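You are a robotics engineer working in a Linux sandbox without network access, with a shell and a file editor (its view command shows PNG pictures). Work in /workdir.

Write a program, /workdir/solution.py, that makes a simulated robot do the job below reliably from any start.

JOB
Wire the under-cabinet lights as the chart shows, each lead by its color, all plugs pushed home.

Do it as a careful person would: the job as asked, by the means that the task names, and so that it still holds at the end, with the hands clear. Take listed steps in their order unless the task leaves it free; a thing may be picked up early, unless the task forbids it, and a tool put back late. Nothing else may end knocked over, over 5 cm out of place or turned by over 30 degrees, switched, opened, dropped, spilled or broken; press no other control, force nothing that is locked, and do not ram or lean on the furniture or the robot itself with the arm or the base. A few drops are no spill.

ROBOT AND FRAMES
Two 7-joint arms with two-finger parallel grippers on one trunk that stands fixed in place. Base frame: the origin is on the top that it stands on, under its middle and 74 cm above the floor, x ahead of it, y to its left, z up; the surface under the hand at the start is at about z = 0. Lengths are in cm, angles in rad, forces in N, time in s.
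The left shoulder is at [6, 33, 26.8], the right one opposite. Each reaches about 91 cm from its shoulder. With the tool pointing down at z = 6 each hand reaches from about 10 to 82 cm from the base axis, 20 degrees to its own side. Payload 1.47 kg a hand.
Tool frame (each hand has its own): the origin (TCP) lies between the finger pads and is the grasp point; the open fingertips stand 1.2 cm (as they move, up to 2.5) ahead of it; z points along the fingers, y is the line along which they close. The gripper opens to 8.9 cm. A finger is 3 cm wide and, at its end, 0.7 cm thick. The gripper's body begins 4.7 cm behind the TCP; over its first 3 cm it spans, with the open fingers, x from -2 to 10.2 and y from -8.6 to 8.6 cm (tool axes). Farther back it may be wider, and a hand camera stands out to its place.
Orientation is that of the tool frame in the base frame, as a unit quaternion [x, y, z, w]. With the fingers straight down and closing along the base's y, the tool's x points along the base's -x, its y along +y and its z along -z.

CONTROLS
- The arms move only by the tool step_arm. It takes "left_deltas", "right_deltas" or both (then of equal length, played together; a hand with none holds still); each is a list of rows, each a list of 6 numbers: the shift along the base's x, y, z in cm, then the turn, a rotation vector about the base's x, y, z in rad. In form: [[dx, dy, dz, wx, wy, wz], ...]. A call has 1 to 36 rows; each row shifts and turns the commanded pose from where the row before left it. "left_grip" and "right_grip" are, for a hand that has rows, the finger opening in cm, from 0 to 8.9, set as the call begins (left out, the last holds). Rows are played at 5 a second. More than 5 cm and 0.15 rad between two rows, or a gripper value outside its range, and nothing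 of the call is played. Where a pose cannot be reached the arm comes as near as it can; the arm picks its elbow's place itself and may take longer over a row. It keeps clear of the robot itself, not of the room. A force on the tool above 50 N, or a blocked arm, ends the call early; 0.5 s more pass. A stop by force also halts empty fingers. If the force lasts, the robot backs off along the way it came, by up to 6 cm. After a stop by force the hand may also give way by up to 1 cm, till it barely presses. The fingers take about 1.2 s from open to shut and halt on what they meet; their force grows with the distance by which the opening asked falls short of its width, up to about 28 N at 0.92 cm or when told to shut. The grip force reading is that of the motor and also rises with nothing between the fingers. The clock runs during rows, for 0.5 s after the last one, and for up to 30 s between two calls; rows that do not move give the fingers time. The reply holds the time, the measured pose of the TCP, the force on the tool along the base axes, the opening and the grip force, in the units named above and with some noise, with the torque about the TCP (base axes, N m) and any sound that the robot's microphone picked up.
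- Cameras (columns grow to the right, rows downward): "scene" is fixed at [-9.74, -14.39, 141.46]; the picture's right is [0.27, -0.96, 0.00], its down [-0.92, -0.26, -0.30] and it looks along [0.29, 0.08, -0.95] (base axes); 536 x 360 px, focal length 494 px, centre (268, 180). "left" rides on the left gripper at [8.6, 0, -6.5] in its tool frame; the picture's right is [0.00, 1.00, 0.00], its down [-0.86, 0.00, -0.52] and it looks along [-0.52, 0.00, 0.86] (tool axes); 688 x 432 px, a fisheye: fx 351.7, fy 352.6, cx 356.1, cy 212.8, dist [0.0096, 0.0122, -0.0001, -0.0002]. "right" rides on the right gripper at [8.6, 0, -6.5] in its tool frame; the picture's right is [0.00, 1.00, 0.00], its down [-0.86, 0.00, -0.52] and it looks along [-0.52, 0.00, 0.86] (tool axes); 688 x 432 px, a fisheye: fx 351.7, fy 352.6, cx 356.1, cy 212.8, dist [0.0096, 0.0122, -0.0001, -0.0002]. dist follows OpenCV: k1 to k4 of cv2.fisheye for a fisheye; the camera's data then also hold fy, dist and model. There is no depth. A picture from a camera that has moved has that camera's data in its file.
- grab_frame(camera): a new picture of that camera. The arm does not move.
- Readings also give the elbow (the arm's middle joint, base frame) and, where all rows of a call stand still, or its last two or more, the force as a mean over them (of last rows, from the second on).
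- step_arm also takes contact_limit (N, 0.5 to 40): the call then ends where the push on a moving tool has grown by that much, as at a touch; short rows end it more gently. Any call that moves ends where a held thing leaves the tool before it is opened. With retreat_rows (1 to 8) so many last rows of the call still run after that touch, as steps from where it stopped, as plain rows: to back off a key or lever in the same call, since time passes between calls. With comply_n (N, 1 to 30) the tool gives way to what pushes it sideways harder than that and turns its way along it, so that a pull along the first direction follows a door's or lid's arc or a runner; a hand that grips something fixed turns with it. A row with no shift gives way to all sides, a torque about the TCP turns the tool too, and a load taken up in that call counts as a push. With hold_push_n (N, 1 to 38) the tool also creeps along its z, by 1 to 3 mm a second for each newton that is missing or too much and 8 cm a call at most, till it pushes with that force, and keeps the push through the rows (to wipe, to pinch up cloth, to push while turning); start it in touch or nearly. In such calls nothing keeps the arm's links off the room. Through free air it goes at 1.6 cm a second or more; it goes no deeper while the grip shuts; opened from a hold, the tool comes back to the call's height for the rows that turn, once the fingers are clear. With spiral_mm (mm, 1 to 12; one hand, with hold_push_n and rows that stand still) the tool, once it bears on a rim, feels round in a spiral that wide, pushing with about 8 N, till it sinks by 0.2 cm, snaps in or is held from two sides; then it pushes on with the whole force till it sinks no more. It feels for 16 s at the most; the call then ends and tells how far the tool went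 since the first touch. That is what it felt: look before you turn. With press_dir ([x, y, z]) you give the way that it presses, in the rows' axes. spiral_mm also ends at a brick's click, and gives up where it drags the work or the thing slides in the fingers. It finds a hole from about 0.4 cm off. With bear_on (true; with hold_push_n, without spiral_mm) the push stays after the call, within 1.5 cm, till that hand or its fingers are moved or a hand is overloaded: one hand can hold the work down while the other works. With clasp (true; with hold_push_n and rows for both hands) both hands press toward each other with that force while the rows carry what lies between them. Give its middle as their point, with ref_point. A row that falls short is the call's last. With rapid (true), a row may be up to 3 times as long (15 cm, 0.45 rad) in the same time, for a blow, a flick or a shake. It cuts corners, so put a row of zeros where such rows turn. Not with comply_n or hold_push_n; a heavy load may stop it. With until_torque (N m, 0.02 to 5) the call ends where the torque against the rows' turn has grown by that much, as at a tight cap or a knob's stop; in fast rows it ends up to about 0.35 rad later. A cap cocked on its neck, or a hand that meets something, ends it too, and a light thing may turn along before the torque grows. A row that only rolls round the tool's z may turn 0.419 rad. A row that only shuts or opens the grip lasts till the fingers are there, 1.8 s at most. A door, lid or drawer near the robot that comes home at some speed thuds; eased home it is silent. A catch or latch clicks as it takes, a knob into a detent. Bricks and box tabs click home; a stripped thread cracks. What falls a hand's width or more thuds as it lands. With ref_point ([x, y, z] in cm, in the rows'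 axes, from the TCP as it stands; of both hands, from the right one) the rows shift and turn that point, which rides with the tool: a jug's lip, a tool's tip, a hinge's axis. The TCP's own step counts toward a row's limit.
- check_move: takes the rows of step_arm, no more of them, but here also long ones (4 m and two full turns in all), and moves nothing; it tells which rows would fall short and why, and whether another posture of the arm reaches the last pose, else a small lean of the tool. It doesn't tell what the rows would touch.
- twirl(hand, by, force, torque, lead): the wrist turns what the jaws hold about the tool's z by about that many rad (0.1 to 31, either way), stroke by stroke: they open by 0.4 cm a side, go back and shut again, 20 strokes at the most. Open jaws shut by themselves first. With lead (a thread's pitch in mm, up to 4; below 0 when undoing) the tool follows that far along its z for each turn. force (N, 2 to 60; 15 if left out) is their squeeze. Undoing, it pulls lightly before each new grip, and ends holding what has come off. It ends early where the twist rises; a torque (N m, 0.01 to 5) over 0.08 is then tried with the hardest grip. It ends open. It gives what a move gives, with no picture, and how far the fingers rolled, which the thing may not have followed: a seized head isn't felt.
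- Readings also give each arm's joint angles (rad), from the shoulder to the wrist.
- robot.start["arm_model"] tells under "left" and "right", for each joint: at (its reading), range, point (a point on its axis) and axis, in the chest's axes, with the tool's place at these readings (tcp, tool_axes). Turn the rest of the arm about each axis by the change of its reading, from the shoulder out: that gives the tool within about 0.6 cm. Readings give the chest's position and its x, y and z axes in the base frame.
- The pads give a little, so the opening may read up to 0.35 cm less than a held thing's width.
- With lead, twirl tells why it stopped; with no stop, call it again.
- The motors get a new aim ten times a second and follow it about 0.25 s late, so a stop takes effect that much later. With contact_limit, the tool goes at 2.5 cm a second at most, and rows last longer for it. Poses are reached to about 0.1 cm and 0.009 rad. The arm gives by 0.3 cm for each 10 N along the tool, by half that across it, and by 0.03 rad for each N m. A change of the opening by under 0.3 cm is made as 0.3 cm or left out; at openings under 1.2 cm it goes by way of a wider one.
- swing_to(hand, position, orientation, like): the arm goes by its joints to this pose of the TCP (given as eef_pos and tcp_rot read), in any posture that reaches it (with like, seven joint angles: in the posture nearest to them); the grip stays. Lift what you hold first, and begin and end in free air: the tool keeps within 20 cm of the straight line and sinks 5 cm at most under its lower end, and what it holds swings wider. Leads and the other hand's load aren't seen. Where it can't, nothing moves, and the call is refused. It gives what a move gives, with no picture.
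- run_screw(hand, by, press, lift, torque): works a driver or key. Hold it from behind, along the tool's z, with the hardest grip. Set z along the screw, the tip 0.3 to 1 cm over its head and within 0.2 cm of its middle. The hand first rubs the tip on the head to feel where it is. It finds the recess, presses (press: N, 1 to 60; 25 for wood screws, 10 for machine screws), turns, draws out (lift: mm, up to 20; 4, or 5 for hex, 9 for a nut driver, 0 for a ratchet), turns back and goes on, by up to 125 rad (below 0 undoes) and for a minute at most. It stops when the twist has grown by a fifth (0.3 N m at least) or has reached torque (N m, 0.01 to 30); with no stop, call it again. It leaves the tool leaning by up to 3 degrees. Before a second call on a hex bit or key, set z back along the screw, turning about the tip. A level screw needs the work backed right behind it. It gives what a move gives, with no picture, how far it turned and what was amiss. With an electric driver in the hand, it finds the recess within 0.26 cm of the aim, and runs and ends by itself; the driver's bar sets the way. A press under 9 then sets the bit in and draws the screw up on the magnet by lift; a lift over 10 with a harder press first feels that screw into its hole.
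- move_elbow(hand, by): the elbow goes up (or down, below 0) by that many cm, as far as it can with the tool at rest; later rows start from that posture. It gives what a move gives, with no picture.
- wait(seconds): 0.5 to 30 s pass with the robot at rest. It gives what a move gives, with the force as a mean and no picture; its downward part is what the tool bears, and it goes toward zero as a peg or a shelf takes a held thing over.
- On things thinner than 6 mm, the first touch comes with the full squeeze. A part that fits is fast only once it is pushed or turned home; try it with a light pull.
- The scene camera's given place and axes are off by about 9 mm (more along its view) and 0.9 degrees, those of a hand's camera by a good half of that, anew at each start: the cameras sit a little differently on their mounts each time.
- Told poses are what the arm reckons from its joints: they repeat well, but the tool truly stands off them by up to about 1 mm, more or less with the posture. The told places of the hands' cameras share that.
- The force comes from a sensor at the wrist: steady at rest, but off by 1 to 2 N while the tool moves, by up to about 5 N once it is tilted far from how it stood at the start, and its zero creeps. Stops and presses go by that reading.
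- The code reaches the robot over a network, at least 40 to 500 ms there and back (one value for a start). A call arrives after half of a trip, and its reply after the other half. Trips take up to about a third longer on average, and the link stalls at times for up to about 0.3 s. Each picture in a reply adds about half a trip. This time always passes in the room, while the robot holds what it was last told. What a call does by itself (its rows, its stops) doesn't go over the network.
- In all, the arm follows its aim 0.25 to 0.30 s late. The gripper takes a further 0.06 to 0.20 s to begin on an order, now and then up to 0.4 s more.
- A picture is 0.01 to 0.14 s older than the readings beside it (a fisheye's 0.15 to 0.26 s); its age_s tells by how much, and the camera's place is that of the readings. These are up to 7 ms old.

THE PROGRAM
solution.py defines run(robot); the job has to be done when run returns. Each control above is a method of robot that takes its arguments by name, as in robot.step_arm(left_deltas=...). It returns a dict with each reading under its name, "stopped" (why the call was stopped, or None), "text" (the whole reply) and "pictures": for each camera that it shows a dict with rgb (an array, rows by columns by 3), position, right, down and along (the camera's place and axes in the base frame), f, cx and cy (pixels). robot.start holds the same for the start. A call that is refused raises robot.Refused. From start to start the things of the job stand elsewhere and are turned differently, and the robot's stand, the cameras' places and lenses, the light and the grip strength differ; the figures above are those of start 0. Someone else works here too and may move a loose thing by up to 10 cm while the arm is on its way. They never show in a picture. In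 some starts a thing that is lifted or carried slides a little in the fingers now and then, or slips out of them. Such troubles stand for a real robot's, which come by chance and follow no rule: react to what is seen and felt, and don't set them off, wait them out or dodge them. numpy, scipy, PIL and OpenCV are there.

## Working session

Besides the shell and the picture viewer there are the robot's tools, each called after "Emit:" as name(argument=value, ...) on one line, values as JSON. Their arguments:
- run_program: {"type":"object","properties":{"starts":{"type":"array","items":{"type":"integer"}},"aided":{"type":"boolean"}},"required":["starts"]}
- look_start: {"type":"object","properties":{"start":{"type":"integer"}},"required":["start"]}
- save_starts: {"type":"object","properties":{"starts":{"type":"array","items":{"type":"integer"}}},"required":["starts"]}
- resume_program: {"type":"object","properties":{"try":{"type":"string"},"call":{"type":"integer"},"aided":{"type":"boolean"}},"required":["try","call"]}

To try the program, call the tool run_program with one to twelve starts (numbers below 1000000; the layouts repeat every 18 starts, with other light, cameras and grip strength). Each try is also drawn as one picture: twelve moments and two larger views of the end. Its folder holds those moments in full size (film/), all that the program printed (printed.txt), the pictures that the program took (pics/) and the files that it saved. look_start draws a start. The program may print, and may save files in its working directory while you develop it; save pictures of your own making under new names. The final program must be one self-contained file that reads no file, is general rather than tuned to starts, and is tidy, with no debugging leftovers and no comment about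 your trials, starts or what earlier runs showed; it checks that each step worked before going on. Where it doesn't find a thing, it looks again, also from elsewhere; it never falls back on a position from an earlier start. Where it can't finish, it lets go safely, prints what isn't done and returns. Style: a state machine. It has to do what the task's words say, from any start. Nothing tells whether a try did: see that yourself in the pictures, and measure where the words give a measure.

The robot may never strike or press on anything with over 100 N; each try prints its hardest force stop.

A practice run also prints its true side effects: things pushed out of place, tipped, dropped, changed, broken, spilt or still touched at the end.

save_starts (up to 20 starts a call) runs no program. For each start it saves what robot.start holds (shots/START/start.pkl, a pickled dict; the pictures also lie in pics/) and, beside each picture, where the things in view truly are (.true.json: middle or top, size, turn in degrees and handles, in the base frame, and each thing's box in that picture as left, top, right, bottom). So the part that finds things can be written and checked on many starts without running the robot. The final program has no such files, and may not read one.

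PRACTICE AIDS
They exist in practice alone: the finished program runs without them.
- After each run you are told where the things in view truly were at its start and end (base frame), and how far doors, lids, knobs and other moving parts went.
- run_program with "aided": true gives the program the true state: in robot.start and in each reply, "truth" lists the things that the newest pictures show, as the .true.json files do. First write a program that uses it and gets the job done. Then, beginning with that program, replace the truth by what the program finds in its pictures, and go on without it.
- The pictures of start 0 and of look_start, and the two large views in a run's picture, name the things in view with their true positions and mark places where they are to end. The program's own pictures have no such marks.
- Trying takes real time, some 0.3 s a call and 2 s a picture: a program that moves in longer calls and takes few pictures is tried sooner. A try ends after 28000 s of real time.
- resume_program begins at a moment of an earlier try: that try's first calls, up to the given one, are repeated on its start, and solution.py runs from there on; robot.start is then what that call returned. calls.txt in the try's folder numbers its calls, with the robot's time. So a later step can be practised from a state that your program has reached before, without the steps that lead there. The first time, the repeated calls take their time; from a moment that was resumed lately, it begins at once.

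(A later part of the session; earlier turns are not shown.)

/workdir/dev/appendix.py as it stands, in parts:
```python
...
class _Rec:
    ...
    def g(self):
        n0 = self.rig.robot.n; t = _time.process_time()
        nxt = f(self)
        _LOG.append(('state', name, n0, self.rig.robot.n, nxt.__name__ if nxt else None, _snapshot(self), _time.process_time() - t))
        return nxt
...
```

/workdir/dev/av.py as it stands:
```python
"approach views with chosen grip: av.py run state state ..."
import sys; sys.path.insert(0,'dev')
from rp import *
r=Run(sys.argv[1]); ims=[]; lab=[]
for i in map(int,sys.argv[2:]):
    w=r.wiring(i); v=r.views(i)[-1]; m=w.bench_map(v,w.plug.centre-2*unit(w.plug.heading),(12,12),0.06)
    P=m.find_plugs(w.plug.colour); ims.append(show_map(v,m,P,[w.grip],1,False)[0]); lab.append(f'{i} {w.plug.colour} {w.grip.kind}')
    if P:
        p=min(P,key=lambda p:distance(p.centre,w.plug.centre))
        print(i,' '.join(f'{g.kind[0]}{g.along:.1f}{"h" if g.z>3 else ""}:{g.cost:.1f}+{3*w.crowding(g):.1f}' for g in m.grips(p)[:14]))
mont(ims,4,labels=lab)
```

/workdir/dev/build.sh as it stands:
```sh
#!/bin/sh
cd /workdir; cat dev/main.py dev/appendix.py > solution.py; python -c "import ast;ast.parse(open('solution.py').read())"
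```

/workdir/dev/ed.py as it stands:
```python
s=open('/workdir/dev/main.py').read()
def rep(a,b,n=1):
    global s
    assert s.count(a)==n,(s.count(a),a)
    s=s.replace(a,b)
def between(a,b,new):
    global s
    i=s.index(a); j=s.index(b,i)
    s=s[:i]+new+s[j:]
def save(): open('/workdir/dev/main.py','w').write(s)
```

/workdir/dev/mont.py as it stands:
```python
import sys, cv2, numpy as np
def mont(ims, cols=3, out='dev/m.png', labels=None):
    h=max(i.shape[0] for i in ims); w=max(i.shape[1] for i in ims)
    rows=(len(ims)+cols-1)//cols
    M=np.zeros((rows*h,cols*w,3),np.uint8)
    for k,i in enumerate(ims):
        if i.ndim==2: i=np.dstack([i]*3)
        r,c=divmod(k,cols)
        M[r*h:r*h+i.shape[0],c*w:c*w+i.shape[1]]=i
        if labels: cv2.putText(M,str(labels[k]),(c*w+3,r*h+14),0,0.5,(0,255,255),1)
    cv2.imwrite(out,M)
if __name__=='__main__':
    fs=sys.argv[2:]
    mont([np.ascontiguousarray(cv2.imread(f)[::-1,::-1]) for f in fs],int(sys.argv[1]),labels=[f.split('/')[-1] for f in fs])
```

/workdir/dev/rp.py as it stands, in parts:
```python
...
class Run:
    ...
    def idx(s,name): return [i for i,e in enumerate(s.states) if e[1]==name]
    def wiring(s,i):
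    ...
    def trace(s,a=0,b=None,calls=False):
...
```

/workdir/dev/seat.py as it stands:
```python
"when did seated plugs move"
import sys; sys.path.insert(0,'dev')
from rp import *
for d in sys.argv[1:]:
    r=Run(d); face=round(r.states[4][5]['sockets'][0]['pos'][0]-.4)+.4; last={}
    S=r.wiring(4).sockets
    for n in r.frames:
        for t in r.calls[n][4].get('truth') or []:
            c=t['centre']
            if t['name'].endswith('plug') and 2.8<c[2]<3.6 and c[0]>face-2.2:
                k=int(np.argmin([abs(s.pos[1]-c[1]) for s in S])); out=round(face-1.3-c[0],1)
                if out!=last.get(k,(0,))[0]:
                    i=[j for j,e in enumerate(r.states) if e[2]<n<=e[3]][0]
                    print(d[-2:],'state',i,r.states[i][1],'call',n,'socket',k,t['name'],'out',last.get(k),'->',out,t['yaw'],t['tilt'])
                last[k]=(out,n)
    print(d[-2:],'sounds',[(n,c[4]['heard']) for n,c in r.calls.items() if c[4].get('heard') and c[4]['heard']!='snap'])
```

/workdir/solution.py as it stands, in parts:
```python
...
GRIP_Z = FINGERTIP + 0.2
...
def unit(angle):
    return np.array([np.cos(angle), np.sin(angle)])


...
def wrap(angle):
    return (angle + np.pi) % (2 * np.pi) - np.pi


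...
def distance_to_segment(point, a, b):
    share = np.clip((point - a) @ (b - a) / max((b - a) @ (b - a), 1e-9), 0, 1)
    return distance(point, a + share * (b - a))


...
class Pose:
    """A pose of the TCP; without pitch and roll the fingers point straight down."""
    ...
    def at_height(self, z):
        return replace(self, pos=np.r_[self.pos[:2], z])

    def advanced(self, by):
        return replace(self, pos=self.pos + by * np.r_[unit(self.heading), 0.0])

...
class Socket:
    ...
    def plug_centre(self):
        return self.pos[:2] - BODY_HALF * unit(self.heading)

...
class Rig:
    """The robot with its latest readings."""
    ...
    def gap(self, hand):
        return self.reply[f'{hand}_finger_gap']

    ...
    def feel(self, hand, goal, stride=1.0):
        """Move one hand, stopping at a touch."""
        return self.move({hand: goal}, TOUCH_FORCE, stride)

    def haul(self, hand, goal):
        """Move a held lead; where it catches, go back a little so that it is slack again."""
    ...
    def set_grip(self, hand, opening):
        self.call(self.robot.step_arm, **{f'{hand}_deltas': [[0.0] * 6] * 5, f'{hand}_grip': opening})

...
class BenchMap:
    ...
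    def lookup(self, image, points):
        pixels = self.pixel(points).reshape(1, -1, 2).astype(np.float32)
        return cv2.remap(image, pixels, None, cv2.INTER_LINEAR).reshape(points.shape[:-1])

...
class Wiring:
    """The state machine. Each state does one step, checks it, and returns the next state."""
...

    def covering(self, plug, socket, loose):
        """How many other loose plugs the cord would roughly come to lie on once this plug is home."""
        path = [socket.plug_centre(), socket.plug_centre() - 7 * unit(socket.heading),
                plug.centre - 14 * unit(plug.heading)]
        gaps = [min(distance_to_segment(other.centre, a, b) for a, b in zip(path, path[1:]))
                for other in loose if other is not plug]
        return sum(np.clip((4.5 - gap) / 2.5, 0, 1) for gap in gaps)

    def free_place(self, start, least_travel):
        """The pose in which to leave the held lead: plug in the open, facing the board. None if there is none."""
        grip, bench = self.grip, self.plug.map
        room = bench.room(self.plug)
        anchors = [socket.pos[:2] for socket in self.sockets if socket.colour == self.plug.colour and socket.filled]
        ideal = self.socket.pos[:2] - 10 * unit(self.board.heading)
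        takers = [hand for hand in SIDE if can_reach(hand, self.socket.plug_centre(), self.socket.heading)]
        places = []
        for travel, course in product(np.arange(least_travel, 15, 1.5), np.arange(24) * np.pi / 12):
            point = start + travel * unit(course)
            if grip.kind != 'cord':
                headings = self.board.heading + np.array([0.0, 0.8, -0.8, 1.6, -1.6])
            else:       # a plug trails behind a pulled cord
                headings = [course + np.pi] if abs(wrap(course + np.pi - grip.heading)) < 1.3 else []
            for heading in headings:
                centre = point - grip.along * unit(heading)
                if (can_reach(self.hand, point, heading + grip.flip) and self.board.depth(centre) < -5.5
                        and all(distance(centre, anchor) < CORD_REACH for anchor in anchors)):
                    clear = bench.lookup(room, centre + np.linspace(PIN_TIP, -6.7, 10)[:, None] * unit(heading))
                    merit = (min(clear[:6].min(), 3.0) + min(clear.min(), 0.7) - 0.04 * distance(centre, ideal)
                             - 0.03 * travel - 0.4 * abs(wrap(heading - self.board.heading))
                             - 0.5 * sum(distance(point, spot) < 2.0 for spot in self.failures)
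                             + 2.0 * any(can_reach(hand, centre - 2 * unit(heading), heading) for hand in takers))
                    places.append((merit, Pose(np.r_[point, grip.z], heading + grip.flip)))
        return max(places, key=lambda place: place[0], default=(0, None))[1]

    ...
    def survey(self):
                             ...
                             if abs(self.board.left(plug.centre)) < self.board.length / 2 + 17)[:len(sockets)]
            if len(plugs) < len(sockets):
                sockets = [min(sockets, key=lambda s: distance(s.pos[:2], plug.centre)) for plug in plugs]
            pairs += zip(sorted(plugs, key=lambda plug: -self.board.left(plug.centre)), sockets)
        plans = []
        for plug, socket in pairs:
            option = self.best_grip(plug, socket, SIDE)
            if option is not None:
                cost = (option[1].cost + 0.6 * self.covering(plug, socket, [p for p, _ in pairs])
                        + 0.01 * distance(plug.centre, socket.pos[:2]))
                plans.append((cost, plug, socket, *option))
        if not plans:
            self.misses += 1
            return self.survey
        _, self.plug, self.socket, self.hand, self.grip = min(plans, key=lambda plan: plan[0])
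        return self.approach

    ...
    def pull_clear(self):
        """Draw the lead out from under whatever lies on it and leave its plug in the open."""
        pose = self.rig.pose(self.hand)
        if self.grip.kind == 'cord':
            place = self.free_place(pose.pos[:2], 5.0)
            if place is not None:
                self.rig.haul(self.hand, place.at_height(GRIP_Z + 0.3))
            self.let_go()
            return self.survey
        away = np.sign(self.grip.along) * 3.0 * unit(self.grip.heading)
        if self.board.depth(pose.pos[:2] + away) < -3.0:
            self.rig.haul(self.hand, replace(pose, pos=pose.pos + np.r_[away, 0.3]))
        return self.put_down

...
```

View /workdir/dev/m.png

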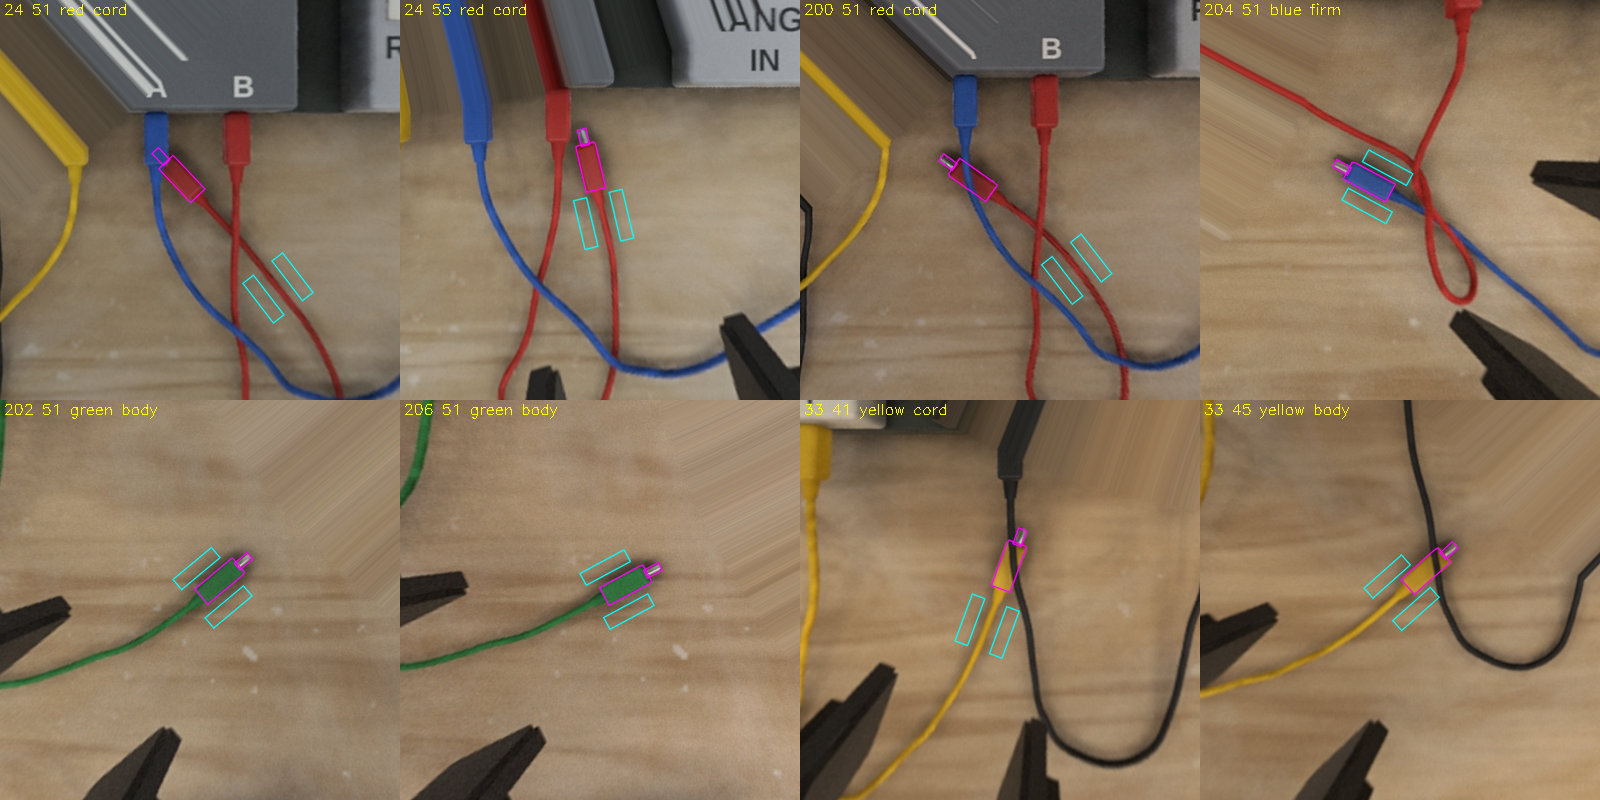

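```bash
cd /workdir && cat > /tmp/e3.py <<'EOF'
import sys; sys.path.insert(0,'/workdir/dev')
from ed import *
between('    def covering(self, plug, socket, loose):','    def free_place(self','''    def covering(self, plug, socket, loose):
        """The cost of the other loose plugs that this plug and its cord would come to lie over once it is home."""
        path = [socket.plug_centre(), socket.plug_centre() - 7 * unit(socket.heading),
                plug.centre - 14 * unit(plug.heading)]
        return sum(max(weight * np.clip((4.5 - distance_to_segment(other.centre, a, b)) / 2.5, 0, 1)
                       for weight, a, b in zip((1.5, 0.6), path, path[1:]))
                   for other in loose if other is not plug)

''')
rep("option[1].cost + 0.6 * self.covering(","option[1].cost + self.covering(")
rep("""            point = start + travel * unit(course)
            if grip.kind != 'cord':
                headings = self.board.heading + np.array([0.0, 0.8, -0.8, 1.6, -1.6])
            else:       # a plug trails behind a pulled cord
                headings = [course + np.pi] if abs(wrap(course + np.pi - grip.heading)) < 1.3 else []
""","""            point = start + travel * unit(course)
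            headings, snag = self.board.heading + np.array([0.0, 0.8, -0.8, 1.6, -1.6]), 0.0
            if grip.kind == 'cord':     # the plug trails behind the fingers, which pass low over the bench
                headings = [course + np.pi] if abs(wrap(course + np.pi - grip.heading)) < 1.3 else []
                snag = max(1.2 - bench.lookup(room, np.linspace(start, point + 1.5 * unit(course), 30)).min(), 0.0)
""")
rep("""                             - 0.03 * travel - 0.4 *""","""                             - 0.03 * travel - snag - 0.4 *""")
rep("""            if place is not None:
                self.rig.haul(self.hand, place.at_height(GRIP_Z + 0.3))""","""            if place is not None and self.rig.haul(self.hand, pose.at_height(GRIP_Z + 0.8)):
                self.rig.haul(self.hand, place.at_height(GRIP_Z + 0.8))""")
save()
EOF
python /tmp/e3.py && cat > dev/faults.py <<'EOF'


# ======== fault injection (development only) ========
MAX_ROUNDS = 45
_rng = np.random.default_rng()
_haul, _close_on, _run = Rig.haul, Wiring.close_on, run
_FAULTS = []
def _faulty_haul(self, hand, goal):
    if goal.pos[2] > 7 and 1.0 < self.gap(hand) < 1.8 and _rng.random() < 0.14:
        a = self.pose(hand); share = _rng.uniform(0.2, 1.0)
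        if self.feel(hand, Pose(a.pos + share * (goal.pos - a.pos), a.heading + share * wrap(goal.heading - a.heading))):
            self.set_grip(hand, 3.0); self.set_grip(hand, 0.0); _FAULTS.append(f'drop@{self.robot.n}')
    return _haul(self, hand, goal)
def _faulty_close_on(self, pose):
    u = _rng.random()
    if self.grip.kind == 'firm' and pose.pos[2] < 4:
        if u < 0.12:
            pose = replace(pose.advanced(_rng.uniform(-1.0, 0.7)), pitch=_rng.uniform(-0.3, 0.3)); pose.pos[2] += 1.5 * abs(pose.pitch) + 0.05
            _FAULTS.append(f'slide@{self.rig.robot.n}')
        elif u < 0.18:
            pose = replace(pose, pos=pose.pos + np.r_[_rng.uniform(-4, 0), _rng.uniform(-6, 6), 0]); _FAULTS.append(f'miss@{self.rig.robot.n}')
    return _close_on(self, pose)
Rig.haul, Wiring.close_on = _faulty_haul, _faulty_close_on
def run(robot):
    _run(robot); print(' '.join(_FAULTS))
EOF
sh dev/build.sh && cat dev/faults.py >> solution.py && python -c "import solution"
```

```text
(no output)
```

Emit:
run_program(starts=[208,209,210,211,212,213,214,215,216,218], aided=true)

```text
start 208: the program ran to its end; ended at 641 s after 272 calls; force stops 0; side effects: none; picture: runs/020_start208/film.png
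truly, at the start (base frame, cm): yellow lead middle [13.2, 16.4, 0.3]; yellow plug middle [24.8, 18.8, 0.6], turned -93.0 degrees; yellow plug middle [24.5, 12.8, 0.6], turned -93.0 degrees; black lead middle [13.4, 7.1, 0.4]; black plug middle [25.0, 9.6, 0.6], turned -92.0 degrees; black plug middle [24.6, 3.6, 0.7], turned -93.0 degrees; red lead middle [21.5, -0.8, 0.3]; red plug middle [32.3, -5.6, 0.6], turned -129.0 degrees; red plug middle [28.6, -10.3, 0.6], turned -129.0 degrees; blue lead middle [21.4, -20.9, 0.3]; blue plug middle [32.5, -18.5, 0.6], turned -95.0 degrees; blue plug middle [33.1, -24.5, 0.6], turned -94.0 degrees; green lead middle [13.6, -20.9, 0.4]; green plug middle [25.4, -19.1, 0.6], turned -96.0 degrees; green plug middle [24.5, -25.0, 0.6], turned -92.0 degrees; wiring chart middle [65.9, -3.0, 13.3], turned -90.0 degrees
truly, at the end (base frame, cm): yellow lead middle [26.4, 17.4, 2.1]; yellow plug middle [36.1, 29.5, 3.3], turned -90.0 degrees; yellow plug middle [36.1, 5.1, 3.2], turned -90.0 degrees; black lead middle [25.0, 14.0, 1.6]; black plug middle [36.1, 19.5, 3.3], turned -90.0 degrees; black plug middle [36.1, 9.3, 3.2], turned -90.0 degrees; red lead middle [24.9, -8.2, 1.6]; red plug middle [36.1, -3.3, 3.3], turned -90.0 degrees; red plug middle [36.1, -13.0, 3.2], turned -90.0 degrees; blue lead middle [26.1, -10.6, 2.1]; blue plug middle [36.1, 0.9, 3.3], turned -89.0 degrees; blue plug middle [36.1, -21.9, 3.3], turned -90.0 degrees; green lead middle [24.9, -31.0, 1.7]; green plug middle [36.1, -26.1, 3.3], turned -90.0 degrees; green plug middle [36.1, -35.5, 3.3], turned -90.0 degrees; bumper holder middle [12.0, 82.2, 0.8], turned 0.0 degrees
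All 10 plugs are home.
..... SagcP SagcP SagcP SagcP SagcP SagcP SagcP SagcP SagLD SagcP SagcP S I.
slide@116 slide@157 slide@177 slide@234

start 209: the program ran to its end; ended at 729 s after 304 calls; force stops 0; side effects: none; picture: runs/020_start209/film.png
truly, at the start (base frame, cm): yellow lead middle [23.7, 31.9, 0.3]; yellow plug middle [35.3, 29.7, 0.6], turned -115.0 degrees; yellow plug middle [32.7, 24.3, 0.6], turned -115.0 degrees; black lead middle [24.4, 17.9, 0.3]; black plug middle [36.1, 18.7, 0.6], turned -101.0 degrees; black plug middle [35.0, 12.8, 0.6], turned -101.0 degrees; red lead middle [22.0, -2.9, 0.3]; red plug middle [29.4, 6.3, 0.6], turned -53.0 degrees; red plug middle [32.9, 1.5, 0.6], turned -53.0 degrees; blue lead middle [20.2, -13.4, 0.3]; blue plug middle [33.4, -13.3, 0.6], turned -96.0 degrees; blue plug middle [29.1, -16.8, 0.6], turned -84.0 degrees; green lead middle [22.5, -23.2, 0.3]; green plug middle [33.2, -26.8, 0.6], turned -123.0 degrees; green plug middle [30.8, -32.2, 0.6], turned -127.0 degrees; wiring chart middle [70.9, 2.0, 13.3], turned -90.0 degrees
truly, at the end (base frame, cm): yellow lead middle [31.4, 22.4, 2.1]; yellow plug middle [41.1, 34.5, 3.3], turned -90.0 degrees; yellow plug middle [41.1, 10.1, 3.3], turned -91.0 degrees; black lead middle [30.0, 19.0, 1.6]; black plug middle [41.1, 24.5, 3.2], turned -90.0 degrees; black plug middle [41.1, 14.3, 3.3], turned -90.0 degrees; red lead middle [29.9, -3.2, 1.7]; red plug middle [41.1, 1.7, 3.3], turned -90.0 degrees; red plug middle [41.1, -8.0, 3.2], turned -90.0 degrees; blue lead middle [31.2, -5.5, 1.8]; blue plug middle [41.1, 5.9, 3.3], turned -90.0 degrees; blue plug middle [41.1, -16.9, 3.3], turned -90.0 degrees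; green lead middle [29.9, -25.6, 1.8]; green plug middle [41.1, -21.1, 3.3], turned -90.0 degrees; green plug middle [41.1, -30.5, 3.3], turned -90.0 degrees; bumper holder middle [17.0, 87.2, 0.8], turned 0.0 degrees
All 10 plugs are home.
..... SagcP SagcP SagcD SagcD SagcP SagcP SagcP SagcP SagcP SagcP SagcD SagcP SagcP S I.
drop@103 drop@121 slide@227 drop@256

start 210: the program ran to its end; ended at 945 s after 377 calls; force stops 0; side effects: none; picture: runs/020_start210/film.png
truly, at the start (base frame, cm): yellow lead middle [23.8, 35.8, 0.3]; yellow plug middle [35.0, 32.4, 0.6], turned -122.0 degrees; yellow plug middle [31.9, 27.3, 0.6], turned -122.0 degrees; black lead middle [20.2, 7.3, 0.6]; black plug middle [28.4, 15.9, 0.6], turned -57.0 degrees; black plug middle [31.4, 10.6, 0.7], turned -59.0 degrees; red lead middle [26.3, 5.9, 0.4]; red plug middle [37.8, 3.6, 0.6], turned -115.0 degrees; red plug middle [35.3, -1.8, 0.6], turned -116.0 degrees; blue lead middle [18.7, -6.7, 0.3]; blue plug middle [30.5, -6.0, 0.6], turned -101.0 degrees; blue plug middle [29.3, -11.9, 0.6], turned -101.0 degrees; green lead middle [25.7, -25.0, 0.3]; green plug middle [37.2, -22.7, 0.6], turned -94.0 degrees; green plug middle [36.9, -28.7, 0.6], turned -94.0 degrees; wiring chart middle [70.9, 2.0, 13.3], turned -90.0 degrees
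truly, at the end (base frame, cm): yellow lead middle [31.5, 22.3, 1.9]; yellow plug middle [41.1, 34.5, 3.2], turned -90.0 degrees; yellow plug middle [41.1, 10.1, 3.3], turned -90.0 degrees; black lead middle [31.3, 15.7, 1.7]; black plug middle [41.1, 24.5, 3.2], turned -90.0 degrees; black plug middle [41.1, 14.3, 3.2], turned -90.0 degrees; red lead middle [33.2, 2.8, 3.4]; red plug middle [41.1, 1.7, 3.2], turned -90.0 degrees; red plug middle [41.0, -7.9, 3.2], turned -93.0 degrees; blue lead middle [31.3, -5.5, 1.6]; blue plug middle [41.1, 5.9, 3.3], turned -90.0 degrees; blue plug middle [41.1, -16.9, 3.2], turned -90.0 degrees; green lead middle [29.9, -25.7, 1.6]; green plug middle [41.1, -21.1, 3.2], turned -90.0 degrees; green plug middle [41.1, -30.5, 3.2], turned -90.0 degrees; bumper holder middle [17.0, 87.2, 0.8], turned 0.0 degrees
All 10 plugs are home.
..... SagcP SagcP Sag SagcD SagcP SagcP SagcP SagcD SagcP Sag SagcP SagcP SagcP SagcP S IRRRRRR I.
miss@96 drop@116 drop@193 miss@222

start 211: the program ran to its end; ended at 734 s after 323 calls; force stops 0; side effects: none; picture: runs/020_start211/film.png
truly, at the start (base frame, cm): yellow lead middle [22.6, 18.2, 0.3]; yellow plug middle [32.2, 24.9, 0.6], turned -70.0 degrees; yellow plug middle [34.3, 19.3, 0.6], turned -70.0 degrees; black lead middle [25.9, 6.6, 0.3]; black plug middle [36.8, 11.1, 0.6], turned -83.0 degrees; black plug middle [37.6, 5.1, 0.6], turned -83.0 degrees; red lead middle [23.6, -8.5, 0.4]; red plug middle [32.3, -0.1, 0.6], turned -60.0 degrees; red plug middle [34.5, -5.0, 0.6], turned -59.0 degrees; blue lead middle [24.4, -18.5, 0.5]; blue plug middle [36.0, -18.9, 0.6], turned -105.0 degrees; blue plug middle [34.6, -24.7, 0.6], turned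 -106.0 degrees; green lead middle [23.7, -37.4, 0.3]; green plug middle [34.2, -32.0, 0.6], turned -78.0 degrees; green plug middle [35.5, -37.9, 0.6], turned -78.0 degrees; wiring chart middle [70.9, -3.0, 13.3], turned -90.0 degrees
truly, at the end (base frame, cm): yellow lead middle [31.5, 17.3, 2.1]; yellow plug middle [41.1, 29.5, 3.2], turned -90.0 degrees; yellow plug middle [41.1, 5.1, 3.2], turned -90.0 degrees; black lead middle [30.0, 14.0, 1.6]; black plug middle [41.1, 19.5, 3.3], turned -90.0 degrees; black plug middle [41.1, 9.3, 3.2], turned -90.0 degrees; red lead middle [31.7, -5.3, 1.9]; red plug middle [41.1, -3.3, 3.2], turned -90.0 degrees; red plug middle [41.1, -13.0, 3.2], turned -90.0 degrees; blue lead middle [31.3, -10.5, 2.3]; blue plug middle [41.1, 0.9, 3.2], turned -89.0 degrees; blue plug middle [41.1, -21.9, 3.3], turned -90.0 degrees; green lead middle [29.9, -30.6, 1.7]; green plug middle [41.1, -26.1, 3.2], turned -90.0 degrees; green plug middle [41.1, -35.5, 3.2], turned -90.0 degrees; bumper holder middle [17.0, 82.2, 0.8], turned 0.0 degrees
All 10 plugs are home.
..... SagcP SagcP SagcP SagcP SagcP SagcD SagcP SagcP SagcD SagcD SagcD SagcP SagcP SagcP S I.
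drop@162 drop@220 drop@237 drop@256 slide@266 slide@304

start 212: the program ran to its end; ended at 952 s after 401 calls; force stops 0; side effects: none; picture: runs/020_start212/film.png
truly, at the start (base frame, cm): yellow lead middle [25.2, 34.4, 0.3]; yellow plug middle [32.6, 43.6, 0.6], turned -53.0 degrees; yellow plug middle [36.2, 38.8, 0.6], turned -53.0 degrees; black lead middle [21.2, 16.8, 0.4]; black plug middle [29.8, 24.7, 0.6], turned -60.0 degrees; black plug middle [32.7, 19.6, 0.6], turned -64.0 degrees; red lead middle [20.7, 10.3, 0.3]; red plug middle [32.0, 12.2, 0.6], turned -96.0 degrees; red plug middle [32.2, 6.5, 0.6], turned -95.0 degrees; blue lead middle [22.6, -0.7, 0.3]; blue plug middle [34.0, 2.2, 0.6], turned -91.0 degrees; blue plug middle [34.0, -3.8, 0.6], turned -91.0 degrees; green lead middle [12.4, -10.3, 0.3]; green plug middle [24.2, -10.0, 0.6], turned -104.0 degrees; green plug middle [22.8, -15.9, 0.6], turned -104.0 degrees; wiring chart middle [71.2, 14.2, 13.3], turned -89.0 degrees
truly, at the end (base frame, cm): yellow lead middle [31.5, 32.4, 2.0]; yellow plug middle [41.1, 44.5, 3.2], turned -90.0 degrees; yellow plug middle [41.1, 20.1, 3.2], turned -90.0 degrees; black lead middle [30.0, 29.0, 1.5]; black plug middle [41.1, 34.5, 3.3], turned -90.0 degrees; black plug middle [41.1, 24.3, 3.2], turned -90.0 degrees; red lead middle [29.9, 6.8, 1.7]; red plug middle [41.1, 11.7, 3.2], turned -90.0 degrees; red plug middle [41.1, 2.0, 3.3], turned -90.0 degrees; blue lead middle [31.3, 4.5, 1.7]; blue plug middle [41.1, 15.9, 3.3], turned -90.0 degrees; blue plug middle [41.1, -6.9, 3.2], turned -90.0 degrees; green lead middle [29.9, -15.7, 1.7]; green plug middle [41.1, -11.1, 3.2], turned -90.0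 degrees; green plug middle [41.1, -20.5, 3.3], turned -90.0 degrees
All 10 plugs are home.
..... SagcD SagcD SagcP SagcP SagcD SagcP Sag SagcP SagcD SagcD SagcP SagcP SagcP SagcP SagcP SagcP S IRRRR I.
drop@65 slide@75 drop@83 drop@141 miss@170 miss@183 drop@211 slide@221 slide@240

start 213: the program ran to its end; ended at 1026 s after 442 calls; force stops 0; side effects: none; picture: runs/020_start213/film.png
truly, at the start (base frame, cm): yellow lead middle [22.0, 16.5, 0.3]; yellow plug middle [29.9, 25.2, 0.6], turned -55.0 degrees; yellow plug middle [33.3, 20.3, 0.6], turned -56.0 degrees; black lead middle [19.2, 7.7, 0.4]; black plug middle [28.5, 14.8, 0.6], turned -66.0 degrees; black plug middle [30.9, 9.4, 0.6], turned -69.0 degrees; red lead middle [26.2, -8.9, 0.3]; red plug middle [36.9, -3.8, 0.6], turned -79.0 degrees; red plug middle [38.0, -9.7, 0.6], turned -79.0 degrees; blue lead middle [26.3, -27.5, 0.4]; blue plug middle [35.0, -19.2, 0.6], turned -59.0 degrees; blue plug middle [37.5, -24.7, 0.6], turned -61.0 degrees; green lead middle [22.6, -33.2, 0.3]; green plug middle [33.9, -35.4, 0.6], turned -115.0 degrees; green plug middle [32.3, -40.1, 0.6], turned -113.0 degrees; wiring chart middle [71.4, -1.8, 13.3], turned -90.0 degrees
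truly, at the end (base frame, cm): yellow lead middle [31.5, 17.4, 2.0]; yellow plug middle [41.1, 29.5, 3.2], turned -90.0 degrees; yellow plug middle [41.1, 5.1, 3.2], turned -90.0 degrees; black lead middle [30.0, 14.0, 1.6]; black plug middle [41.1, 19.5, 3.2], turned -90.0 degrees; black plug middle [41.1, 9.3, 3.2], turned -90.0 degrees; red lead middle [29.9, -8.0, 1.5]; red plug middle [41.1, -3.3, 3.2], turned -90.0 degrees; red plug middle [41.1, -13.0, 3.2], turned -90.0 degrees; blue lead middle [31.2, -10.6, 1.9]; blue plug middle [41.1, 0.9, 3.2], turned -89.0 degrees; blue plug middle [41.1, -21.9, 3.2], turned -90.0 degrees; green lead middle [29.9, -30.9, 1.5]; green plug middle [41.1, -26.1, 3.2], turned -90.0 degrees; green plug middle [41.1, -35.5, 3.2], turned -90.0 degrees; bumper holder middle [17.0, 82.2, 0.8], turned 0.0 degrees
All 10 plugs are home.
..... SagcD SagcP SagcD SagcD SagcP SagcP SagcD SagcP SagcP SagcP Sag SagcP SagcP SagcP SagcP S IRRRRR IRRRRR I.
drop@65 slide@95 drop@103 drop@121 drop@177 slide@187 miss@245

start 214: the program ran to its end; ended at 869 s after 387 calls; force stops 0; side effects: none; picture: runs/020_start214/film.png
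truly, at the start (base frame, cm): yellow lead middle [12.0, 14.3, 0.3]; yellow plug middle [22.8, 19.1, 0.6], turned -81.0 degrees; yellow plug middle [23.8, 13.2, 0.7], turned -81.0 degrees; black lead middle [26.2, 13.3, 0.3]; black plug middle [37.2, 17.4, 0.6], turned -84.0 degrees; black plug middle [37.8, 11.5, 0.6], turned -84.0 degrees; red lead middle [23.7, -0.7, 0.3]; red plug middle [35.4, -2.5, 0.6], turned -113.0 degrees; red plug middle [33.0, -8.0, 0.6], turned -113.0 degrees; blue lead middle [23.1, -18.0, 0.3]; blue plug middle [34.3, -21.8, 0.6], turned -123.0 degrees; blue plug middle [31.0, -26.8, 0.6], turned -123.0 degrees; green lead middle [17.3, -42.7, 0.3]; green plug middle [26.6, -35.5, 0.6], turned -67.0 degrees; green plug middle [28.9, -41.0, 0.6], turned -67.0 degrees; wiring chart middle [71.8, -6.7, 13.3], turned -90.0 degrees
truly, at the end (base frame, cm): yellow lead middle [31.5, 12.3, 2.0]; yellow plug middle [41.1, 24.5, 3.2], turned -90.0 degrees; yellow plug middle [41.1, 0.1, 3.2], turned -90.0 degrees; black lead middle [30.0, 9.3, 1.6]; black plug middle [41.1, 14.5, 3.3], turned -90.0 degrees; black plug middle [41.1, 4.3, 3.3], turned -90.0 degrees; red lead middle [29.9, -13.3, 1.4]; red plug middle [41.1, -8.3, 3.2], turned -90.0 degrees; red plug middle [41.1, -18.0, 3.1], turned -90.0 degrees; blue lead middle [31.2, -14.9, 2.0]; blue plug middle [41.1, -4.1, 3.3], turned -90.0 degrees; blue plug middle [41.1, -26.9, 3.2], turned -90.0 degrees; green lead middle [29.9, -35.8, 1.7]; green plug middle [41.1, -31.1, 3.3], turned -90.0 degrees; green plug middle [41.1, -40.5, 3.2], turned -91.0 degrees; bumper holder middle [17.0, 77.2, 0.8], turned 0.0 degrees
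All 10 plugs are home.
..... SagcP SagcP SagcP SagcD SagcP SagcP Sag SagcP SagcD SagcP SagcD SagcP SagLD SagcP SagL SagcP S IRRR I.
slide@116 miss@174 slide@187 drop@214 drop@252

start 215: the program ran to its end; ended at 1579 s after 670 calls; force stops 0; side effects: none; picture: runs/020_start215/film.png
truly, at the start (base frame, cm): yellow lead middle [26.1, 33.5, 0.3]; yellow plug middle [37.6, 36.3, 0.6], turned -91.0 degrees; yellow plug middle [37.5, 30.3, 0.6], turned -91.0 degrees; black lead middle [25.6, 13.0, 0.3]; black plug middle [36.8, 16.6, 0.6], turned -87.0 degrees; black plug middle [37.1, 10.6, 0.6], turned -87.0 degrees; red lead middle [25.3, 0.5, 0.5]; red plug middle [35.3, 6.7, 0.6], turned -73.0 degrees; red plug middle [37.0, 1.3, 0.7], turned -73.0 degrees; blue lead middle [25.9, -1.9, 0.4]; blue plug middle [37.1, -5.0, 0.6], turned -117.0 degrees; blue plug middle [34.4, -10.3, 0.6], turned -122.0 degrees; green lead middle [26.9, -35.9, 0.3]; green plug middle [37.6, -31.1, 0.6], turned -81.0 degrees; green plug middle [38.6, -37.0, 0.6], turned -81.0 degrees; wiring chart middle [70.9, 2.0, 13.3], turned -90.0 degrees
truly, at the end (base frame, cm): yellow lead middle [31.5, 22.4, 1.9]; yellow plug middle [41.1, 34.5, 3.2], turned -90.0 degrees; yellow plug middle [41.1, 10.1, 3.2], turned -90.0 degrees; black lead middle [30.0, 19.6, 1.4]; black plug middle [41.1, 24.5, 3.2], turned -90.0 degrees; black plug middle [41.1, 14.3, 3.1], turned -90.0 degrees; red lead middle [29.9, -3.4, 1.5]; red plug middle [41.1, 1.7, 3.2], turned -90.0 degrees; red plug middle [41.1, -8.0, 3.2], turned -90.0 degrees; blue lead middle [31.2, -5.5, 2.0]; blue plug middle [41.1, 5.9, 3.3], turned -90.0 degrees; blue plug middle [41.1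, -16.9, 3.2], turned -90.0 degrees; green lead middle [29.9, -25.6, 1.6]; green plug middle [41.1, -21.1, 3.2], turned -90.0 degrees; green plug middle [41.1, -30.5, 3.2], turned -90.0 degrees; bumper holder middle [17.0, 87.2, 0.8], turned 0.0 degrees
All 10 plugs are home.
..... SagcD SagcD SagcD SagcP SagcD SagcP SagcD SagcP SagcP SagcD SagcP SagcD SagcD SagcD SagcD SagcP SagcP SagcD SagcP SagcD SagcD SagLD SagcP SagLD SagcD Sag SagcD SagcP S IRRRRRRRRR I.
drop@66 slide@76 drop@84 drop@103 drop@140 drop@178 slide@227 slide@246 drop@273 slide@283 drop@291 slide@301 drop@329 drop@385 slide@395 drop@423 slide@433 drop@442 slide@507 miss@527 drop@546

start 216: the program ran to its end; ended at 967 s after 413 calls; force stops 0; side effects: none; picture: runs/020_start216/film.png
truly, at the start (base frame, cm): yellow lead middle [18.8, 20.0, 0.3]; yellow plug middle [30.6, 20.7, 0.6], turned -101.0 degrees; yellow plug middle [29.4, 14.8, 0.6], turned -101.0 degrees; black lead middle [14.0, -2.3, 0.3]; black plug middle [25.7, -0.5, 0.6], turned -96.0 degrees; black plug middle [25.1, -6.4, 0.6], turned -96.0 degrees; red lead middle [23.0, -10.3, 0.3]; red plug middle [34.7, -9.1, 0.6], turned -99.0 degrees; red plug middle [33.8, -15.0, 0.6], turned -99.0 degrees; blue lead middle [19.9, -21.6, 0.3]; blue plug middle [31.7, -20.3, 0.6], turned -98.0 degrees; blue plug middle [30.8, -26.2, 0.6], turned -98.0 degrees; green lead middle [26.6, -37.7, 0.3]; green plug middle [37.6, -33.5, 0.6], turned -84.0 degrees; green plug middle [38.3, -39.5, 0.6], turned -84.0 degrees; wiring chart middle [71.8, -9.5, 13.3], turned -90.0 degrees
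truly, at the end (base frame, cm): yellow lead middle [31.6, 12.4, 1.3]; yellow plug middle [41.1, 24.5, 3.2], turned -90.0 degrees; yellow plug middle [41.1, 0.1, 3.2], turned -90.0 degrees; black lead middle [34.0, 14.8, 2.7]; black plug middle [41.1, 14.5, 3.3], turned -90.0 degrees; black plug middle [41.1, 4.3, 3.2], turned -91.0 degrees; red lead middle [29.9, -13.8, 1.5]; red plug middle [41.1, -8.3, 3.2], turned -90.0 degrees; red plug middle [41.1, -18.0, 3.2], turned -90.0 degrees; blue lead middle [31.2, -15.5, 2.0]; blue plug middle [41.1, -4.1, 3.3], turned -89.0 degrees; blue plug middle [41.1, -26.9, 3.2], turned -90.0 degrees; green lead middle [29.9, -35.9, 1.6]; green plug middle [41.1, -31.1, 3.2], turned -90.0 degrees; green plug middle [41.1, -40.5, 3.2], turned -91.0 degrees; bumper holder middle [17.0, 77.2, 0.8], turned 0.0 degrees
All 10 plugs are home.
..... SagcP SagcP SagcP SagcP SagcD Sag SagcD SagcP SagcP SagcD SagcP SagcP SagcD SagcP SagLD SagcD SagcP S IRRRR I.
drop@147 miss@157 drop@176 slide@186 drop@231 drop@288 drop@342

start 218: the program ran to its end; ended at 1742 s after 779 calls; force stops 0; side effects: none; picture: runs/020_start218/film.png
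truly, at the start (base frame, cm): yellow lead middle [18.3, 20.0, 0.4]; yellow plug middle [30.0, 20.4, 0.6], turned -102.0 degrees; yellow plug middle [28.8, 14.6, 0.6], turned -102.0 degrees; black lead middle [26.1, 16.0, 0.3]; black plug middle [37.8, 16.6, 0.6], turned -102.0 degrees; black plug middle [36.6, 10.8, 0.6], turned -102.0 degrees; red lead middle [20.8, -5.4, 0.3]; red plug middle [31.0, 0.5, 0.6], turned -74.0 degrees; red plug middle [32.6, -5.3, 0.6], turned -74.0 degrees; blue lead middle [26.0, -23.5, 0.3]; blue plug middle [36.7, -18.5, 0.6], turned -80.0 degrees; blue plug middle [37.7, -24.4, 0.6], turned -80.0 degrees; green lead middle [23.8, -41.9, 0.3]; green plug middle [35.2, -38.9, 0.6], turned -90.0 degrees; green plug middle [35.1, -44.9, 0.6], turned -90.0 degrees; wiring chart middle [71.6, -10.4, 13.3], turned -89.0 degrees
truly, at the end (base frame, cm): yellow lead middle [31.5, 12.4, 1.9]; yellow plug middle [41.1, 24.5, 3.2], turned -90.0 degrees; yellow plug middle [41.1, 0.1, 3.2], turned -90.0 degrees; black lead middle [30.0, 9.6, 1.4]; black plug middle [41.1, 14.5, 3.2], turned -90.0 degrees; black plug middle [41.1, 4.3, 3.1], turned -90.0 degrees; red lead middle [33.7, -18.2, 1.6]; red plug middle [41.1, -8.3, 3.2], turned -90.0 degrees; red plug middle [41.1, -18.0, 3.3], turned -90.0 degrees; blue lead middle [31.2, -15.6, 1.7]; blue plug middle [41.1, -4.1, 3.3], turned -90.0 degrees; blue plug middle [41.1, -26.9, 3.2], turned -90.0 degrees; green lead middle [29.9, -35.8, 1.6]; green plug middle [41.1, -31.1, 3.2], turned -90.0 degrees; green plug middle [41.1, -40.5, 3.2], turned -91.0 degrees; bumper holder middle [17.0, 77.2, 0.8], turned 0.0 degrees
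All 10 plugs are home.
..... SagcP SagcD SagcP SagcP SagcP SagcP Sag SagcP SagcP SagcD Sag SagcD SagcD SagLD SagcD SagcD SagLD SagcP Sag Sag Sag Sag Sag Sag Sag Sag Sag Sag Sag Sag Sag Sag Sag Sag Sag Sag Sag Sag Sag SagL SagcP SagcP S IRRRRRRRR I.
drop@87 miss@175 drop@234 miss@244 slide@256 drop@263 drop@281 drop@316 drop@334
```

```bash
cd /workdir && python - <<'EOF'
import sys; sys.path.insert(0,'dev')
from rp import *
r=Run('020_start218')
I=[i for i in r.idx('grasp') if r.states[i][4]=='survey']
print(I)
for i in I[3:]:
    e=r.states[i]; w=r.wiring(i); h=w.hand; g=w.grip
    C=[r.calls[n] for n in range(e[2]+1,e[3]+1)]
    st=[(c[4][h+'_eef_pos'],c[4][h+'_contact_force']) for c in C if c[4].get('stopped')]
    print(i,h[0],w.plug.colour,w.plug.centre,round(w.plug.heading,1),g.kind,g.along,g.z,round(g.cost,1),'gaps',[c[4][h+'_finger_gap'] for c in C if c[3].get(h+'_grip')==0],st[:1])
print([t for t in r.calls[r.frames[-30]][4]['truth'] if 'plug' in t['name'] and t['centre'][2]<3][:3])
r=Run('020_start210'); i=r.idx('push_home')[-1]; r.trace(i-1,i+1,True)
for n in range(r.states[i][2],r.states[-1][3]):
    T=[(t['centre'],t['yaw'],t['tilt']) for t in r.calls[n][4].get('truth') or [] if t['name']=='red plug' and t['centre'][1]<-4]
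    if n<r.states[i][3]+4 or n%20==0: print(n,T)
EOF
```

```text
[37, 55, 93, 96, 99, 102, 105, 108, 111, 114, 117, 120, 123, 126, 129, 132, 135, 138, 141, 144, 147, 150, 153]
96 r red [36.3  -5.04] 1.0 body 1.8 3.05 4.1 gaps [] [([37.1, -3.58, 3.94], [-0.5, 0.2, 0.5])]
99 r red [36.3  -5.02] 1.0 body 1.8 3.05 3.7 gaps [] [([37.29, -3.4, 3.86], [-0.3, -0.2, 1.4])]
102 r red [36.4  -4.84] 1.0 body 1.8 3.05 3.7 gaps [] [([37.54, -3.03, 3.74], [-0.4, 0.0, 0.8])]
105 r red [36.5  -4.62] 1.0 body 1.8 3.05 4.8 gaps [] [([37.39, -3.03, 3.84], [0.1, 0.0, 1.2])]
108 r red [36.6  -4.51] 1.0 body 1.8 3.05 5.3 gaps [] [([37.54, -2.85, 3.8], [0.1, 0.3, 1.4])]
111 r red [36.6  -4.37] 1.0 body 1.8 3.05 5.9 gaps [] [([37.69, -2.78, 3.8], [0.4, 0.3, 0.9])]
114 r red [36.6  -4.32] 1.0 body 1.8 3.05 6.1 gaps [] [([37.66, -2.53, 3.67], [-0.1, -0.3, 0.0])]
117 r red [36.6  -4.31] 1.0 body 1.8 3.05 6.7 gaps [] [([37.7, -2.54, 3.69], [-0.5, 0.0, 0.2])]
120 r red [36.6  -4.25] 1.0 body 1.8 3.05 7.2 gaps [] [([37.77, -2.6, 3.74], [0.2, 0.0, 1.2])]
123 r red [36.7  -4.18] 1.0 body 1.8 3.05 7.7 gaps [] [([37.71, -2.72, 3.82], [-0.3, 0.0, 1.2])]
126 r blue [37.3 -6.2] 0.7 cord -7.8 2.6500000000000004 3.6 gaps [] [([31.28, -10.67, 2.73], [-1.6, -2.0, 4.6])]
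129 r blue [37. -6.] 0.8 cord -10.8 2.6500000000000004 9.1 gaps [] [([28.91, -12.59, 2.87], [-1.2, -0.5, 4.0])]
132 r blue [37.1  -6.02] 0.8 cord -11.8 2.6500000000000004 9.4 gaps [] [([28.07, -13.36, 2.84], [-0.1, -0.1, 1.8])]
135 r blue [37.   -5.99] 0.8 cord -10.8 2.6500000000000004 9.4 gaps [] [([28.91, -12.56, 2.87], [-1.9, -1.5, 4.7])]
138 r blue [37.1 -6. ] 0.8 cord -11.8 2.6500000000000004 9.5 gaps [] [([28.15, -13.36, 2.86], [-0.5, 0.3, 1.6])]
141 r blue [37.1  -5.97] 0.8 cord -9.3 2.6500000000000004 9.9 gaps [] [([30.0, -11.68, 2.79], [-0.6, -0.3, 2.1])]
144 r blue [37.   -6.06] 0.8 cord -10.8 2.6500000000000004 9.8 gaps [] [([28.95, -12.64, 2.81], [0.3, 0.6, 1.9])]
147 r blue [37.   -6.04] 0.8 cord -11.8 2.6500000000000004 9.8 gaps [] [([28.26, -13.37, 2.78], [-0.9, -0.3, 2.3])]
150 r blue [37.1  -6.01] 0.8 cord -9.3 2.6500000000000004 10.2 gaps [] [([30.03, -11.72, 2.78], [-0.1, 0.2, 1.0])]
153 r blue [37.1  -5.98] 0.8 cord -11.8 2.6500000000000004 10.7 gaps [] [([28.16, -13.33, 2.79], [0.1, 0.6, 1.3])]
[{'name': 'red plug', 'centre': [37.0, -3.8, 0.6], 'size': [1.2, 1.2, 4.6], 'yaw': -33.0, 'tilt': 90, 'foot_top_z': [0.0, 1.2]}, {'name': 'blue plug', 'centre': [37.0, -5.8, 1.0], 'size': [1.2, 1.2, 4.6], 'yaw': -51.0, 'tilt': 74, 'foot_top_z': [-0.3, 2.2]}]
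69 carry [299-302] push_home 
      300 744.7 [31.52, 27.23, 8.07] gap 1.24 F [0.1, -0.4, -0.3]  
      301 753.2 [36.58, 10.1, 8.04] gap 1.24 F [0.2, 0.0, -0.5]  
70 push_home [302-309] survey 
      303 756.3 [37.07, 10.15, 5.44] gap 1.24 F [0.2, -0.3, -0.2]  
      304 758.4 [39.21, 10.05, 5.4] gap 1.24 F [0.0, -0.1, -0.4]  
      305 764.4 [40.66, 10.08, 5.38] gap 1.24 F [-1.1, 0.2, -0.1] stopped in row 26 (left hand): the force on the tool changed snap
      306 766.6 [40.66, 10.08, 5.38] gap 2.44 F [0.2, 0.0, -0.5]  
      307 768.9 [40.62, 10.07, 7.84] gap 2.44 F [0.2, -0.4, -0.3]  
      308 771.2 [40.62, 10.07, 7.83] gap 4.52 F [0.5, -0.1, -0.6]  
      309 773.8 [40.63, 10.11, 11.05] gap 4.52 F [0.3, 0.1, -0.4]  
302 [([41.0, -7.9, 3.2], -93.0, 90)]
303 [([41.0, -7.9, 3.2], -93.0, 90)]
304 [([41.0, -7.9, 3.2], -93.0, 90)]
305 [([41.0, -7.9, 3.2], -93.0, 90)]
306 [([41.0, -7.9, 3.2], -93.0, 90)]
307 [([41.0, -7.9, 3.2], -93.0, 90)]
308 [([41.0, -7.9, 3.2], -93.0, 90)]
309 [([41.0, -7.9, 3.2], -93.0, 90)]
310 [([41.0, -7.9, 3.2], -93.0, 90)]
311 [([41.0, -7.9, 3.2], -93.0, 90)]
312 [([41.0, -7.9, 3.2], -93.0, 90)]
320 [([41.0, -7.9, 3.2], -93.0, 90)]
340 [([41.0, -7.9, 3.2], -93.0, 90)]
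360 [([41.0, -7.9, 3.2], -93.0, 90)]
```

```bash
cd /workdir && python dev/av.py 020_start218 88 92 95 104 125 137 155 159 | cut -c1-330; python dev/seat.py 020_start210; python - <<'EOF'
import sys; sys.path.insert(0,'dev')
from rp import *
r=Run('020_start210')
for i in r.idx('push_home'):
    e=r.states[i]; w=r.wiring(i)
    if abs(w.socket.pos[1]+8)<1:
        r.trace(i-1,i+1,True); print(w.hold)
        for n in range(e[2],e[3]+4): print(n,[(t['centre'],t['yaw'],t['tilt']) for t in r.calls[n][4].get('truth') or [] if t['name']=='red plug' and t['centre'][1]<-4])
print([ (i,r.wiring(i).socket.pos[1].round(1)) for i in r.idx('press')])
EOF
```

```text
10 state 66 survey call 291 socket 6 red plug out (0.0, 282) -> 0.1 -93.0 90
10 sounds []
54 carry [238-241] push_home 
      239 586.8 [34.75, -1.49, 8.04] gap 1.24 F [0.5, 0.5, -0.2]  
      240 590.8 [36.5, -8.0, 7.93] gap 1.24 F [0.5, 0.4, -0.2]  
55 push_home [241-248] survey 
      242 593.8 [37.07, -7.99, 5.46] gap 1.24 F [0.5, 0.5, 0.0]  
      243 595.9 [39.09, -7.91, 5.38] gap 1.24 F [0.5, 0.6, -0.1]  
      244 601.5 [40.59, -8.0, 5.3] gap 1.24 F [-0.8, 0.2, 0.0] stopped in row 24 (right hand): the force on the tool change snap
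      245 603.8 [40.59, -8.0, 5.3] gap 2.44 F [0.4, 0.3, 0.1]  
      246 606.1 [40.59, -8.0, 7.82] gap 2.44 F [0.4, 0.6, 0.0]  
      247 608.5 [40.59, -8.01, 7.81] gap 4.52 F [0.5, 0.4, -0.1]  
      248 611.1 [40.6, -8.03, 10.98] gap 4.52 F [0.5, 0.4, -0.3]  
Hold(centre=array([0.54, 0.  , 2.1 ]), dip=np.float64(0.010000000000000134))
241 [([37.1, -8.0, 5.9], -90.0, 90)]
242 [([37.7, -8.0, 3.4], -90.0, 90)]
243 [([39.7, -7.9, 3.3], -90.0, 90)]
244 [([41.1, -8.0, 3.2], -90.0, 89)]
245 [([41.1, -8.0, 3.2], -90.0, 89)]
246 [([41.1, -8.0, 3.2], -90.0, 89)]
247 [([41.1, -8.0, 3.2], -90.0, 89)]
248 [([41.1, -8.0, 3.2], -90.0, 89)]
249 [([41.1, -8.0, 3.2], -90.0, 89)]
250 [([41.1, -8.0, 3.2], -90.0, 89)]
251 [([41.1, -8.0, 3.2], -90.0, 89)]
[(73, np.float64(34.5)), (74, np.float64(24.5)), (75, np.float64(14.3)), (76, np.float64(-16.9)), (77, np.float64(-21.1)), (78, np.float64(-30.5))]Traceback (most recent call last):
  File "/workdir/dev/av.py", line 6, in <module>
    w=r.wiring(i); v=r.views(i)[-1]; m=w.bench_map(v,w.plug.centre-2*unit(w.plug.heading),(12,12),0.06)
                     ~~~~~~~~~~^^^^
IndexError: list index out of range
```

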